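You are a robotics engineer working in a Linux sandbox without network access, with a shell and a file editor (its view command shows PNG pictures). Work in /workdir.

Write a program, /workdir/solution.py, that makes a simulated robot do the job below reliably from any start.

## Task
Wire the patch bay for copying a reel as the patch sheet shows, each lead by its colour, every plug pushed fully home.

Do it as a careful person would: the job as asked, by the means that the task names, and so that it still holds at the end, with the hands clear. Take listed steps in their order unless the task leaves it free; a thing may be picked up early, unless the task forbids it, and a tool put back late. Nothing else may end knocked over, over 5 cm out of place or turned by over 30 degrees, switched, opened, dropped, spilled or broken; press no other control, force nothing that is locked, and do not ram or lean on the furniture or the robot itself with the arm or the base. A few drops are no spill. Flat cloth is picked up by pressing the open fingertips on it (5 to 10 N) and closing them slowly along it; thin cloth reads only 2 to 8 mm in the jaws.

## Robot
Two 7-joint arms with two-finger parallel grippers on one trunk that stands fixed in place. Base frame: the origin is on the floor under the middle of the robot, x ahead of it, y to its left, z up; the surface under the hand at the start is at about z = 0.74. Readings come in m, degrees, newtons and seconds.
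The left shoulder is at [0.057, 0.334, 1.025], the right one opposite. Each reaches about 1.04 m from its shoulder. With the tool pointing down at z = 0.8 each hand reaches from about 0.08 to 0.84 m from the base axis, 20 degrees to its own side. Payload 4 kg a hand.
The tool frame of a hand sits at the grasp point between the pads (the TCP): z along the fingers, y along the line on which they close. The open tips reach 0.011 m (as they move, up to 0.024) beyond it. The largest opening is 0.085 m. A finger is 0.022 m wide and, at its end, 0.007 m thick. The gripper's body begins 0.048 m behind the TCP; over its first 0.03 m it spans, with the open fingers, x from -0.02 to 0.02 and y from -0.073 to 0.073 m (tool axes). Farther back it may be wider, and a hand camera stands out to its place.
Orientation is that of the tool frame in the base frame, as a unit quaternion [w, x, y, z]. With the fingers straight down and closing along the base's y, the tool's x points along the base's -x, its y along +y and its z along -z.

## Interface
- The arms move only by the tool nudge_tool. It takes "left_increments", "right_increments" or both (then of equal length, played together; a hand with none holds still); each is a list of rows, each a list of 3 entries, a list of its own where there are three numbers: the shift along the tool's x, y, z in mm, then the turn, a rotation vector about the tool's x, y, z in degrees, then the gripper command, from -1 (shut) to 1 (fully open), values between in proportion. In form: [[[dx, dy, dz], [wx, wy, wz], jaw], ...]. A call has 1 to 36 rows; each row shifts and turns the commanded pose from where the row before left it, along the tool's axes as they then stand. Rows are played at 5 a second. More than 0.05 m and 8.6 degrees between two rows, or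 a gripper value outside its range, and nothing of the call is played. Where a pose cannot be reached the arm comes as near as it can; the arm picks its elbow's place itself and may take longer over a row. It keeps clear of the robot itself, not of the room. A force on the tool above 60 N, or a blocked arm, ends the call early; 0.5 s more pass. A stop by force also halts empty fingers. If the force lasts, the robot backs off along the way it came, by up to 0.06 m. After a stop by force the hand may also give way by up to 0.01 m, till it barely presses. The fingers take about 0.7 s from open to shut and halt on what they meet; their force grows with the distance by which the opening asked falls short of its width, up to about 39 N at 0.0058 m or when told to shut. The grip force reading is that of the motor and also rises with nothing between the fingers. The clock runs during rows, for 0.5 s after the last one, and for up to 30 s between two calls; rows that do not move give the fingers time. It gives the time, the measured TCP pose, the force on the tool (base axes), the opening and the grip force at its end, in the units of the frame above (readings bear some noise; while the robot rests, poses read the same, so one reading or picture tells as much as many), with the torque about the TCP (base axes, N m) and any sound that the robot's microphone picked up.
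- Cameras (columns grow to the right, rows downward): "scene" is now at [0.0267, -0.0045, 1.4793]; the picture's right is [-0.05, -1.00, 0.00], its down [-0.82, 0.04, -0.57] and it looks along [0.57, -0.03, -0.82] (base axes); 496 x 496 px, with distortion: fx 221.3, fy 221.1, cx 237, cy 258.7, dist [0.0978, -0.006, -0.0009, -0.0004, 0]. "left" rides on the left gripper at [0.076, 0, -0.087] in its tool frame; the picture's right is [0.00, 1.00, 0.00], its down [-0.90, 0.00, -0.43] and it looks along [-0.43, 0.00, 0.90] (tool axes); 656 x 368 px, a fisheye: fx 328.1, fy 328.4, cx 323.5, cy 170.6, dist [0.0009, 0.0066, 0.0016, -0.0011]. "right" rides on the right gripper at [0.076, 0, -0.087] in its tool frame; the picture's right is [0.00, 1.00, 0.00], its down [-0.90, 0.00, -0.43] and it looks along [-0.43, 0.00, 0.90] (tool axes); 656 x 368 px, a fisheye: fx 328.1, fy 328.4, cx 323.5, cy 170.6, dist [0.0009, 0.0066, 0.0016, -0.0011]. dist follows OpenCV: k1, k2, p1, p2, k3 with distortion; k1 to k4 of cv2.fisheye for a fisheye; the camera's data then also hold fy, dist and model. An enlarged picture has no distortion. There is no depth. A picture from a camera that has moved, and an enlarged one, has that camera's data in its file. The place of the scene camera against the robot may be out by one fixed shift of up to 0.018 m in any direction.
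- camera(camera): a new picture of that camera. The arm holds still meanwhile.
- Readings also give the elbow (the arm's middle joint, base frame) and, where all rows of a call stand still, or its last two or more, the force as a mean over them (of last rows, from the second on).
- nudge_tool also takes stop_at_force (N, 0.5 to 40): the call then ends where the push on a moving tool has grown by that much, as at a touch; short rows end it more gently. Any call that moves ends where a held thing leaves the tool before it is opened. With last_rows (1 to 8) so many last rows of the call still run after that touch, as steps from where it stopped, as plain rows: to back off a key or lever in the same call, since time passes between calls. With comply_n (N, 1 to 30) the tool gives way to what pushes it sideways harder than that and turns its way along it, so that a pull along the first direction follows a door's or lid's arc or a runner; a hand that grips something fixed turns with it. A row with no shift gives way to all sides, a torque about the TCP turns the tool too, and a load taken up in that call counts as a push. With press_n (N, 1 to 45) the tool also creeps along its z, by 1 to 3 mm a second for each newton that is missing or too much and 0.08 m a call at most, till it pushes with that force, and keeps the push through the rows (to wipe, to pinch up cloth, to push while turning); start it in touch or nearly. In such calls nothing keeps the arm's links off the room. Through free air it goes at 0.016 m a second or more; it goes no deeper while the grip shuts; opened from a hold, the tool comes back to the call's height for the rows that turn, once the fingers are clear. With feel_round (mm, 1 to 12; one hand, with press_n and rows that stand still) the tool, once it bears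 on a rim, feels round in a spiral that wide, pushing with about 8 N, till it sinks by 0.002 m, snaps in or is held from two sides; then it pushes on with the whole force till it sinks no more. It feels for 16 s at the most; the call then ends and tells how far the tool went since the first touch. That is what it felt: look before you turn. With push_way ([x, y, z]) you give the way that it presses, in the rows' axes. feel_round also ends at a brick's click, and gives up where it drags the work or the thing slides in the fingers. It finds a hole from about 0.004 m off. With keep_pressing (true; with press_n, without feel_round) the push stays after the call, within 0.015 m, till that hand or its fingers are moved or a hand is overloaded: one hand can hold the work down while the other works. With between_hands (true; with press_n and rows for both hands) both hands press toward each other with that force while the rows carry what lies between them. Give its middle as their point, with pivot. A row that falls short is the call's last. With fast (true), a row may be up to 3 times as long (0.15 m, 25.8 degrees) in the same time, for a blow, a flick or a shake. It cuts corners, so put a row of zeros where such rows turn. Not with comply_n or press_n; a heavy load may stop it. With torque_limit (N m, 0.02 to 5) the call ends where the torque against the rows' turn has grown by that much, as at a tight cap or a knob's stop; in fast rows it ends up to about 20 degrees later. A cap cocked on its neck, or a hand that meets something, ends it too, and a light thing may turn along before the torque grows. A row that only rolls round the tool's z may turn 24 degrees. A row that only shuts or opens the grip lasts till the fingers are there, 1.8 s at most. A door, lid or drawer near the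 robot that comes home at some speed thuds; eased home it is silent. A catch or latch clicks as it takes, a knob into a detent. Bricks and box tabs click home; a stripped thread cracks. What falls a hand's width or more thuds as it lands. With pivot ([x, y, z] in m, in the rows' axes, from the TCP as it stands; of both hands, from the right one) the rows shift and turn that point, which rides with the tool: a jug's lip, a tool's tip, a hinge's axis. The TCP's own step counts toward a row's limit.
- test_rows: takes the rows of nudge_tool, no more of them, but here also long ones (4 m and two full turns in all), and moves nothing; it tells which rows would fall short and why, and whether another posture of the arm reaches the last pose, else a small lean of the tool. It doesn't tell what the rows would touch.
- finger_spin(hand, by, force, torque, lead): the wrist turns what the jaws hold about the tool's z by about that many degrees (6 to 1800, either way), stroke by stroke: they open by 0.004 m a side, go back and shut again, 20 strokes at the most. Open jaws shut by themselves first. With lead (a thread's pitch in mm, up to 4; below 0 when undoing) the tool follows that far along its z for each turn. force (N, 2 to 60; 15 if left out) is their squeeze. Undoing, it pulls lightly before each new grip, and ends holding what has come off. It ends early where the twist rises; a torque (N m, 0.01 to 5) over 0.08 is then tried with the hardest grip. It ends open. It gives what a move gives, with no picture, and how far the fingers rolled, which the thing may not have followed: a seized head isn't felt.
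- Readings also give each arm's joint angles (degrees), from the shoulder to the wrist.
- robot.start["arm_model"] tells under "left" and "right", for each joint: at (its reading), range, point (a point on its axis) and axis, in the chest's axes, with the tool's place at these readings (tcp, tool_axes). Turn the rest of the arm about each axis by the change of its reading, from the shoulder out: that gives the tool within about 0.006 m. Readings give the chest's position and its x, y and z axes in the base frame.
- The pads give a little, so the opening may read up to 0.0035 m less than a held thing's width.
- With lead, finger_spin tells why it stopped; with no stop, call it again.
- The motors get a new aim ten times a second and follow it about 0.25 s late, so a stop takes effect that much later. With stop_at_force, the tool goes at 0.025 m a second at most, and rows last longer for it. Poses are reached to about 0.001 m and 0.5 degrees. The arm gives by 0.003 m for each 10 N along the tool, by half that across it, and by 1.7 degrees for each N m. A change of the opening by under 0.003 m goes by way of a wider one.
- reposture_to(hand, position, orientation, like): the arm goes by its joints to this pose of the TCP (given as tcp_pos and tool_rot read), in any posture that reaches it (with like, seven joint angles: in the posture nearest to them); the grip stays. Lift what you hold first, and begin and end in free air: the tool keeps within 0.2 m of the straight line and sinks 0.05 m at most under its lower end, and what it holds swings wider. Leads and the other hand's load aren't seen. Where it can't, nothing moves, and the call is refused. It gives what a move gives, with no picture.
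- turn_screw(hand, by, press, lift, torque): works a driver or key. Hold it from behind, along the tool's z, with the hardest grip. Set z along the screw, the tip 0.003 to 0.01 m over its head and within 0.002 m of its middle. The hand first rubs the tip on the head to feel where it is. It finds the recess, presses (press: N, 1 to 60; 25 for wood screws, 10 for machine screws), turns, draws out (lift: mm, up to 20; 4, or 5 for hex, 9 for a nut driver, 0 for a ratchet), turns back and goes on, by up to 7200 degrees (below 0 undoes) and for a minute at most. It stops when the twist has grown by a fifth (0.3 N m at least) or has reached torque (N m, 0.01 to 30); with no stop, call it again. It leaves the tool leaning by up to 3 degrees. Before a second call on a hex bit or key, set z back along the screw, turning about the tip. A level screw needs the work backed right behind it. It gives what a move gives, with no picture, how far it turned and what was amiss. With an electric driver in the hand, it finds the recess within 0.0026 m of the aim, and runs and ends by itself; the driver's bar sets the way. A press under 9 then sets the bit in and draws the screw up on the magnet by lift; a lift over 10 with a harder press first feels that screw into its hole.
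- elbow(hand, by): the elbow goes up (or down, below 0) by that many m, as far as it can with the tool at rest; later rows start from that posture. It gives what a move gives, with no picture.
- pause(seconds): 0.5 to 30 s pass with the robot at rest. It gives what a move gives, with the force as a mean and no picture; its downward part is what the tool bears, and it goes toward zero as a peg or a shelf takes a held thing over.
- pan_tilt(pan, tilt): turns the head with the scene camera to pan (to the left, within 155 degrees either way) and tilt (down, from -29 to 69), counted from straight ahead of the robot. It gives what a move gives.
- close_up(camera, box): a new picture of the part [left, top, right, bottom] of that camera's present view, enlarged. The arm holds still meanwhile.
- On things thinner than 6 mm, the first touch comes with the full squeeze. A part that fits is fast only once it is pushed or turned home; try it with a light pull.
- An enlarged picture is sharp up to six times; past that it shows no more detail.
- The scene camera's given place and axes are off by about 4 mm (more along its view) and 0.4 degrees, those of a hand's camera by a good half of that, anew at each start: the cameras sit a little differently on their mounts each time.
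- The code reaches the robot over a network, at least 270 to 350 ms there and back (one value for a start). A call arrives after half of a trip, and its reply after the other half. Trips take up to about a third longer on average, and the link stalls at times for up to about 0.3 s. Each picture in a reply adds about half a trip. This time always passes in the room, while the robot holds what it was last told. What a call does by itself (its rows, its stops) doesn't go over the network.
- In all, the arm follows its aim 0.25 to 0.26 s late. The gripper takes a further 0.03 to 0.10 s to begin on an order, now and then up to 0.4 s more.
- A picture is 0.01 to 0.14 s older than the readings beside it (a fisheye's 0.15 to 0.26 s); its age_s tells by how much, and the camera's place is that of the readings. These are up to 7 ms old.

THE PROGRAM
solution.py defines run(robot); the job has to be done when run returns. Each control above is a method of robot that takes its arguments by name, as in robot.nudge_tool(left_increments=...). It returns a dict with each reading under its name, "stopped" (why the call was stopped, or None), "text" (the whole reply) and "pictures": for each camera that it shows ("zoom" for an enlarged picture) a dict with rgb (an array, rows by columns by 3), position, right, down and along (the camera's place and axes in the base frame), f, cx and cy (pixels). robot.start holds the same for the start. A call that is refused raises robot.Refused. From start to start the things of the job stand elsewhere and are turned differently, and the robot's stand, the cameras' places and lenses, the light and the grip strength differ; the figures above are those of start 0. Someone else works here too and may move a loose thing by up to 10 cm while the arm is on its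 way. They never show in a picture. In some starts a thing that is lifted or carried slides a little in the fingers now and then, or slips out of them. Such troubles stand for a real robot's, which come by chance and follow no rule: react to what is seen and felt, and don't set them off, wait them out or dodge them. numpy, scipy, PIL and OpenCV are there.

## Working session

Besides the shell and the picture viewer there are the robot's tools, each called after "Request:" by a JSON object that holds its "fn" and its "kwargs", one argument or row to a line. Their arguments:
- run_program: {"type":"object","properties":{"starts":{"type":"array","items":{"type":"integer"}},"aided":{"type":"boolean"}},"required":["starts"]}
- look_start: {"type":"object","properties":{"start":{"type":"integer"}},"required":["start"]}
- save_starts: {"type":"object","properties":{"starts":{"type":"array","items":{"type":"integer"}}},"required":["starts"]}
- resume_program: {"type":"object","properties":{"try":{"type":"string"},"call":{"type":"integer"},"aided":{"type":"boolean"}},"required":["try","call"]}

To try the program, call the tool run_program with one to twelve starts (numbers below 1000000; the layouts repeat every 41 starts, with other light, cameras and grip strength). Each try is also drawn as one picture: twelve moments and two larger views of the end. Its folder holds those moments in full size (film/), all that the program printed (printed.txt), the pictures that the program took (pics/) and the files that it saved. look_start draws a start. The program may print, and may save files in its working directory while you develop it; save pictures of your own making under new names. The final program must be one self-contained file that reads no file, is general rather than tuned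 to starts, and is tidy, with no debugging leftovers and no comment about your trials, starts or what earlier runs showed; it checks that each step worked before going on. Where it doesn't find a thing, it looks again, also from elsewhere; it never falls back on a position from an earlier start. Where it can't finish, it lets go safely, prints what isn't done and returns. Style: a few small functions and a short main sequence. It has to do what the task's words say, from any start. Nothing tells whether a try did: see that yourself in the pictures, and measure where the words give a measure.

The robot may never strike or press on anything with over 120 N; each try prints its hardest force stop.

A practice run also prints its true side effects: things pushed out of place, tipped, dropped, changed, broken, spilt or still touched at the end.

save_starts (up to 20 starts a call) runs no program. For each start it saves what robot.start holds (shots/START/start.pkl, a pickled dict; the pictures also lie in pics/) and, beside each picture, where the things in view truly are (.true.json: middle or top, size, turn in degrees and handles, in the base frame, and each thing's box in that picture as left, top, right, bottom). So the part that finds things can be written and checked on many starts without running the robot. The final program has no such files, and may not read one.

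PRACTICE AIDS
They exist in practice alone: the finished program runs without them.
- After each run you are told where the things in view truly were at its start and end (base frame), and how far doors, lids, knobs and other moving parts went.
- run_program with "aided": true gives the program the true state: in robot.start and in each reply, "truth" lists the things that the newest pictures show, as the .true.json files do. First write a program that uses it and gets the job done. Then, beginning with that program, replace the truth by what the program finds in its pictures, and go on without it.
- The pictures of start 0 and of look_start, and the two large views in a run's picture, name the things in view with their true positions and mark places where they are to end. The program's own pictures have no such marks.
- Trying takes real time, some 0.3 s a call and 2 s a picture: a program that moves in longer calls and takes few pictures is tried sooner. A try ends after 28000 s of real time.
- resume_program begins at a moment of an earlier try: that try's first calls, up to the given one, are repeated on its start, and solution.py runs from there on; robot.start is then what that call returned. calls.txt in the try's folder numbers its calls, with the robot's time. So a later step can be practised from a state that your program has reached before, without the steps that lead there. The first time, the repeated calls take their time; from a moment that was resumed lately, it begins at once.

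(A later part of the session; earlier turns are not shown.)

View /workdir/v/final_a.png

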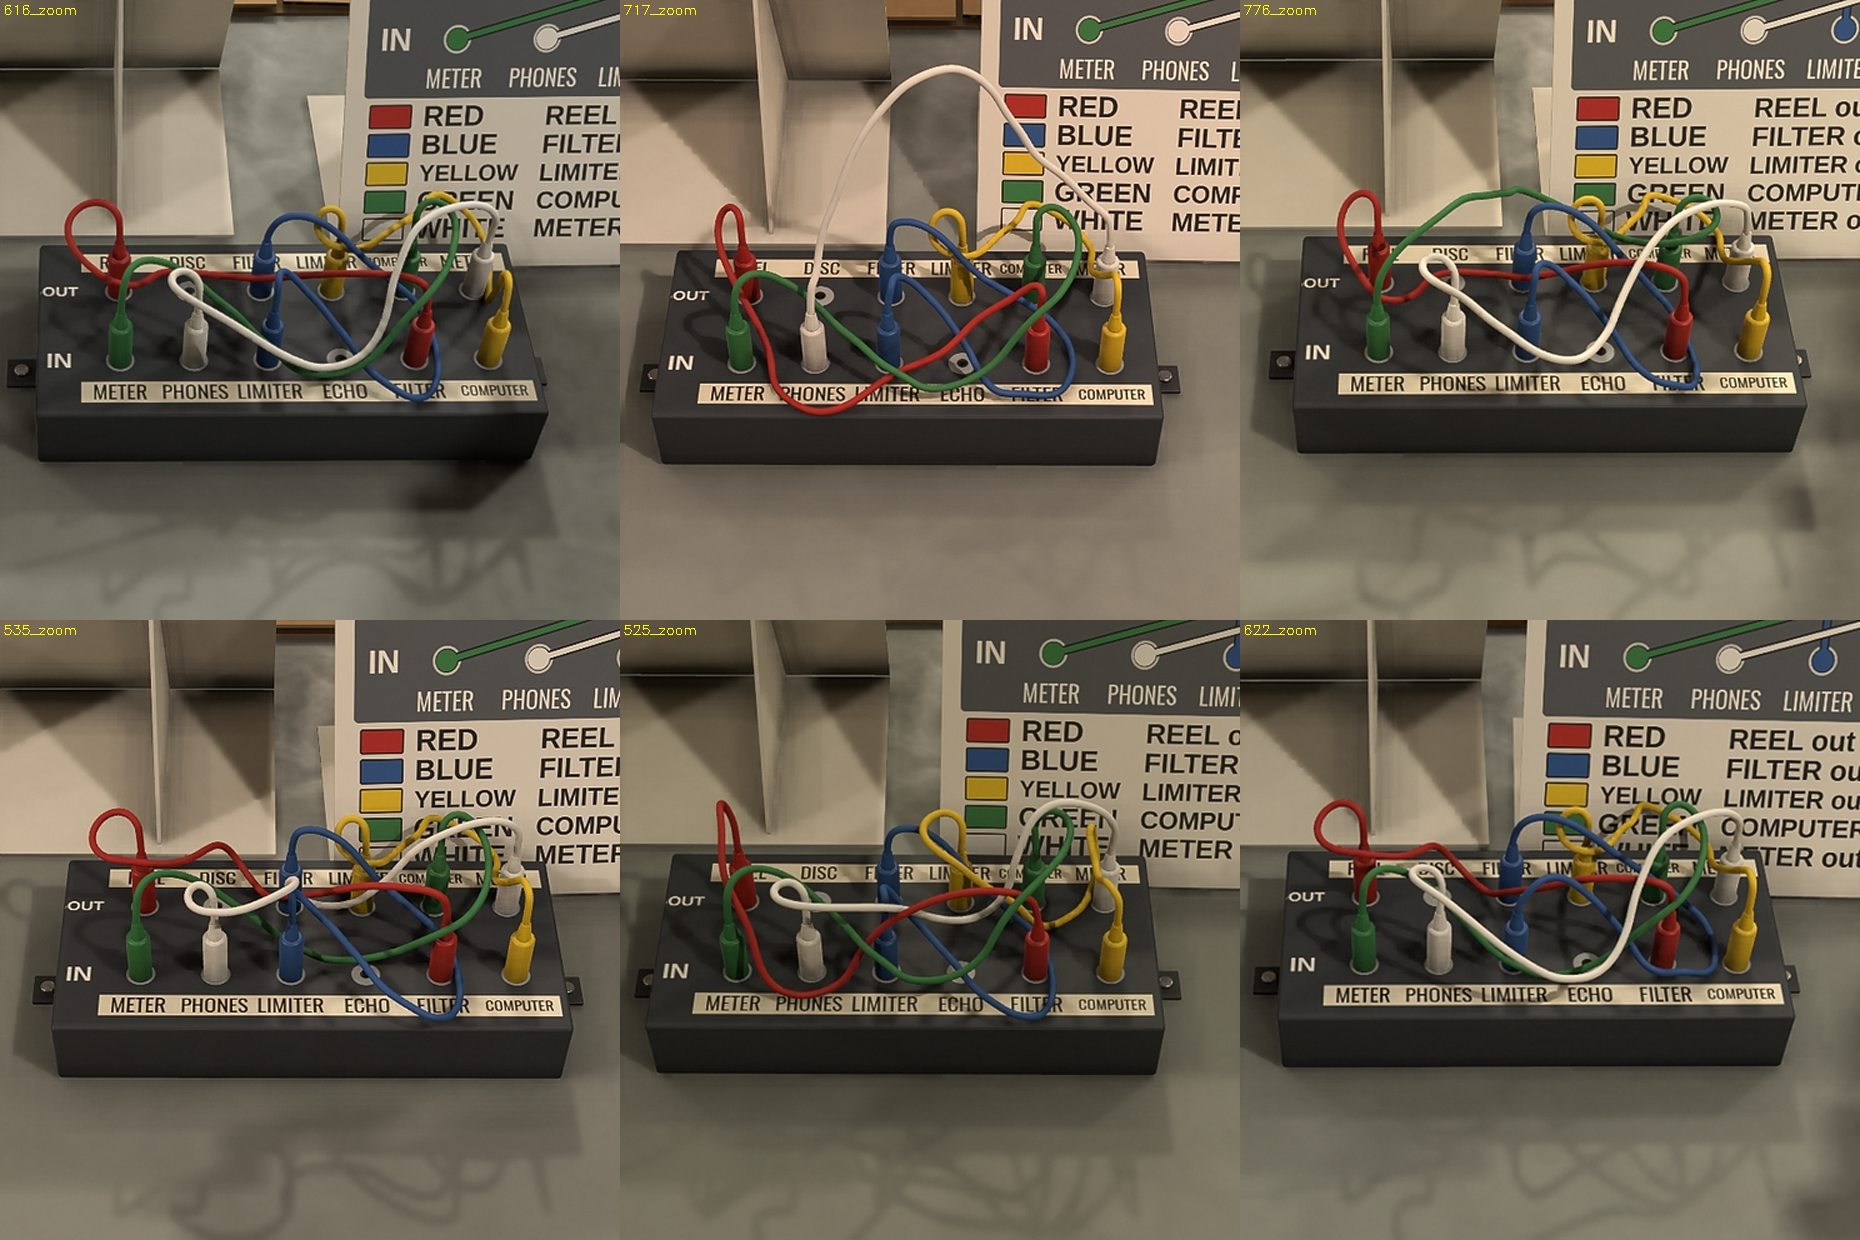

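View /workdir/v/final_b.png

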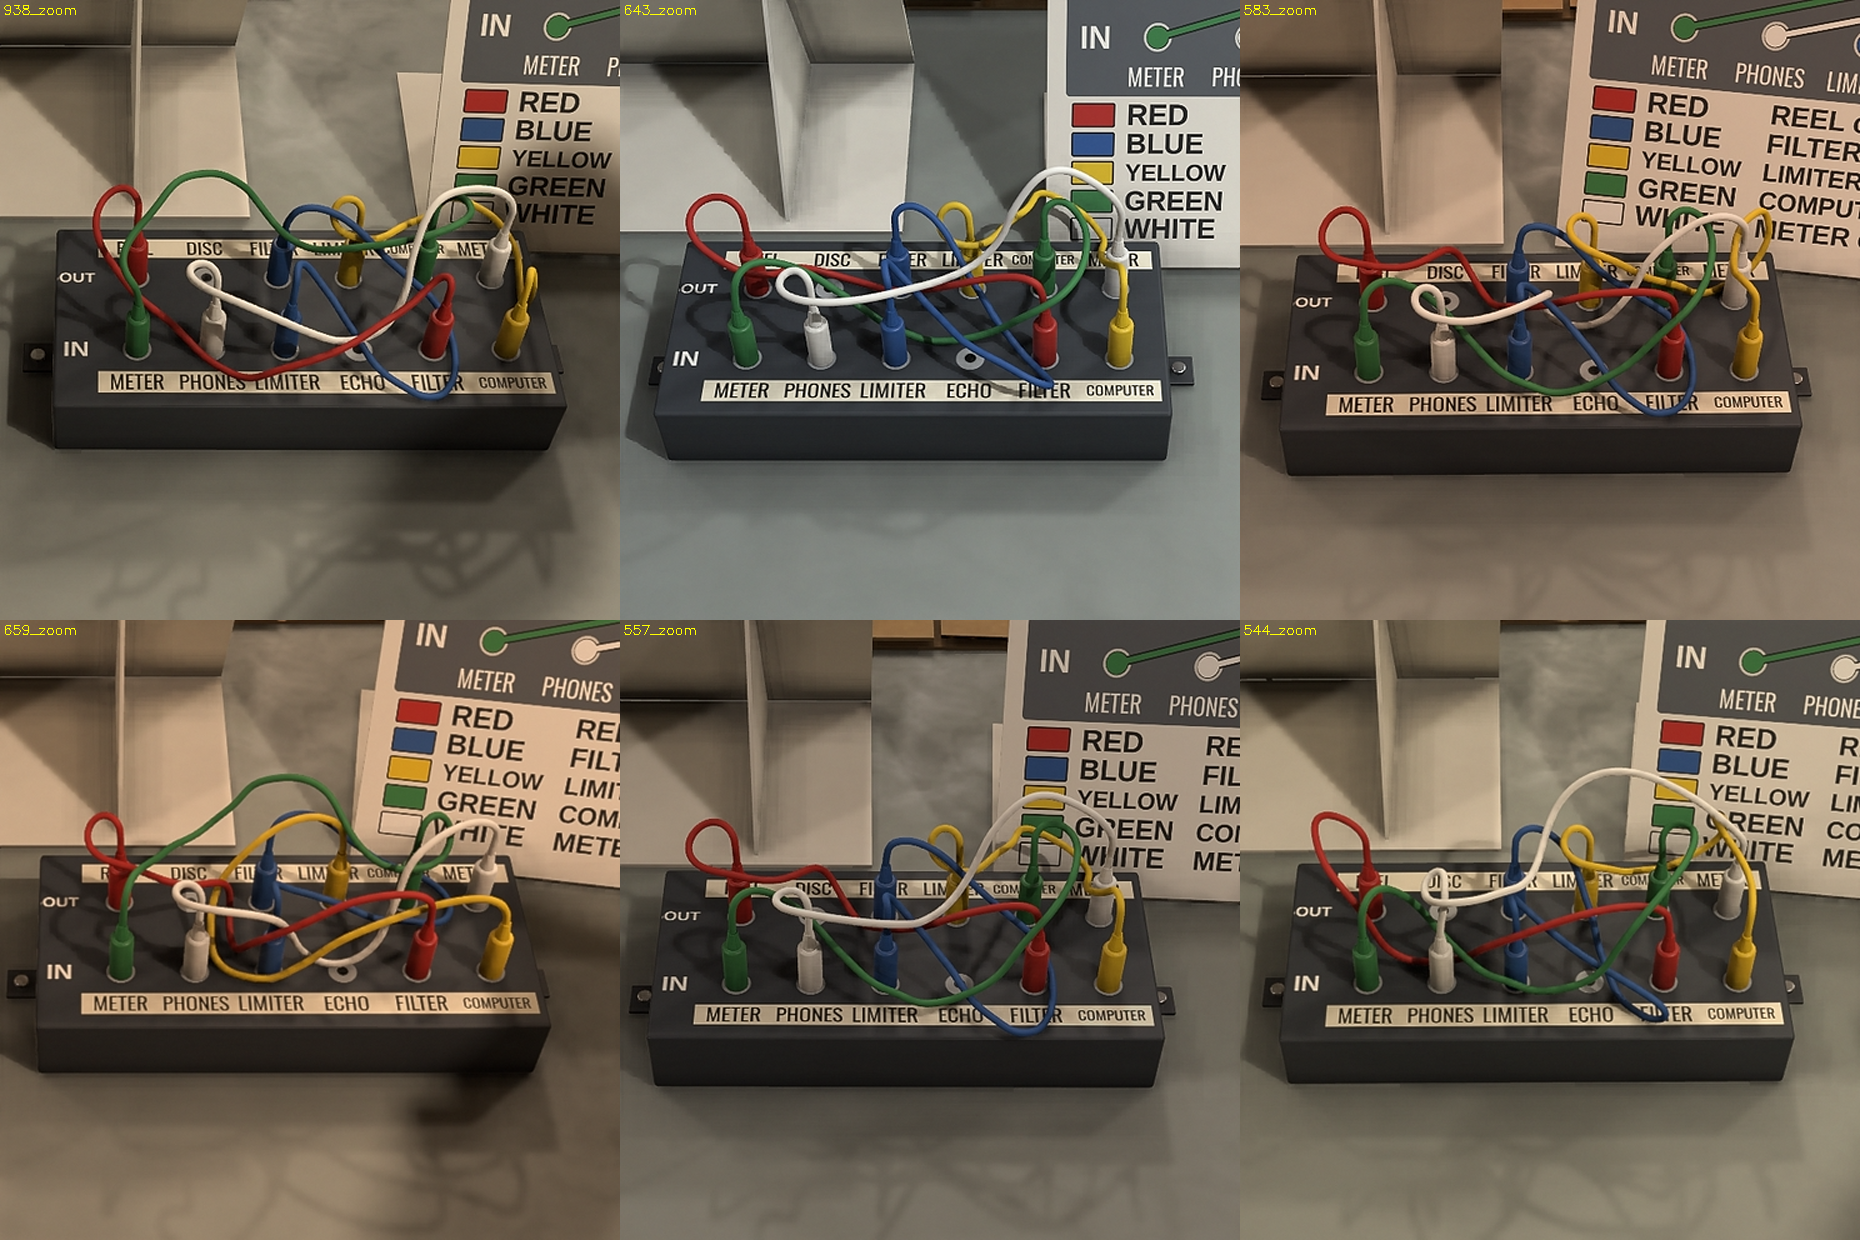

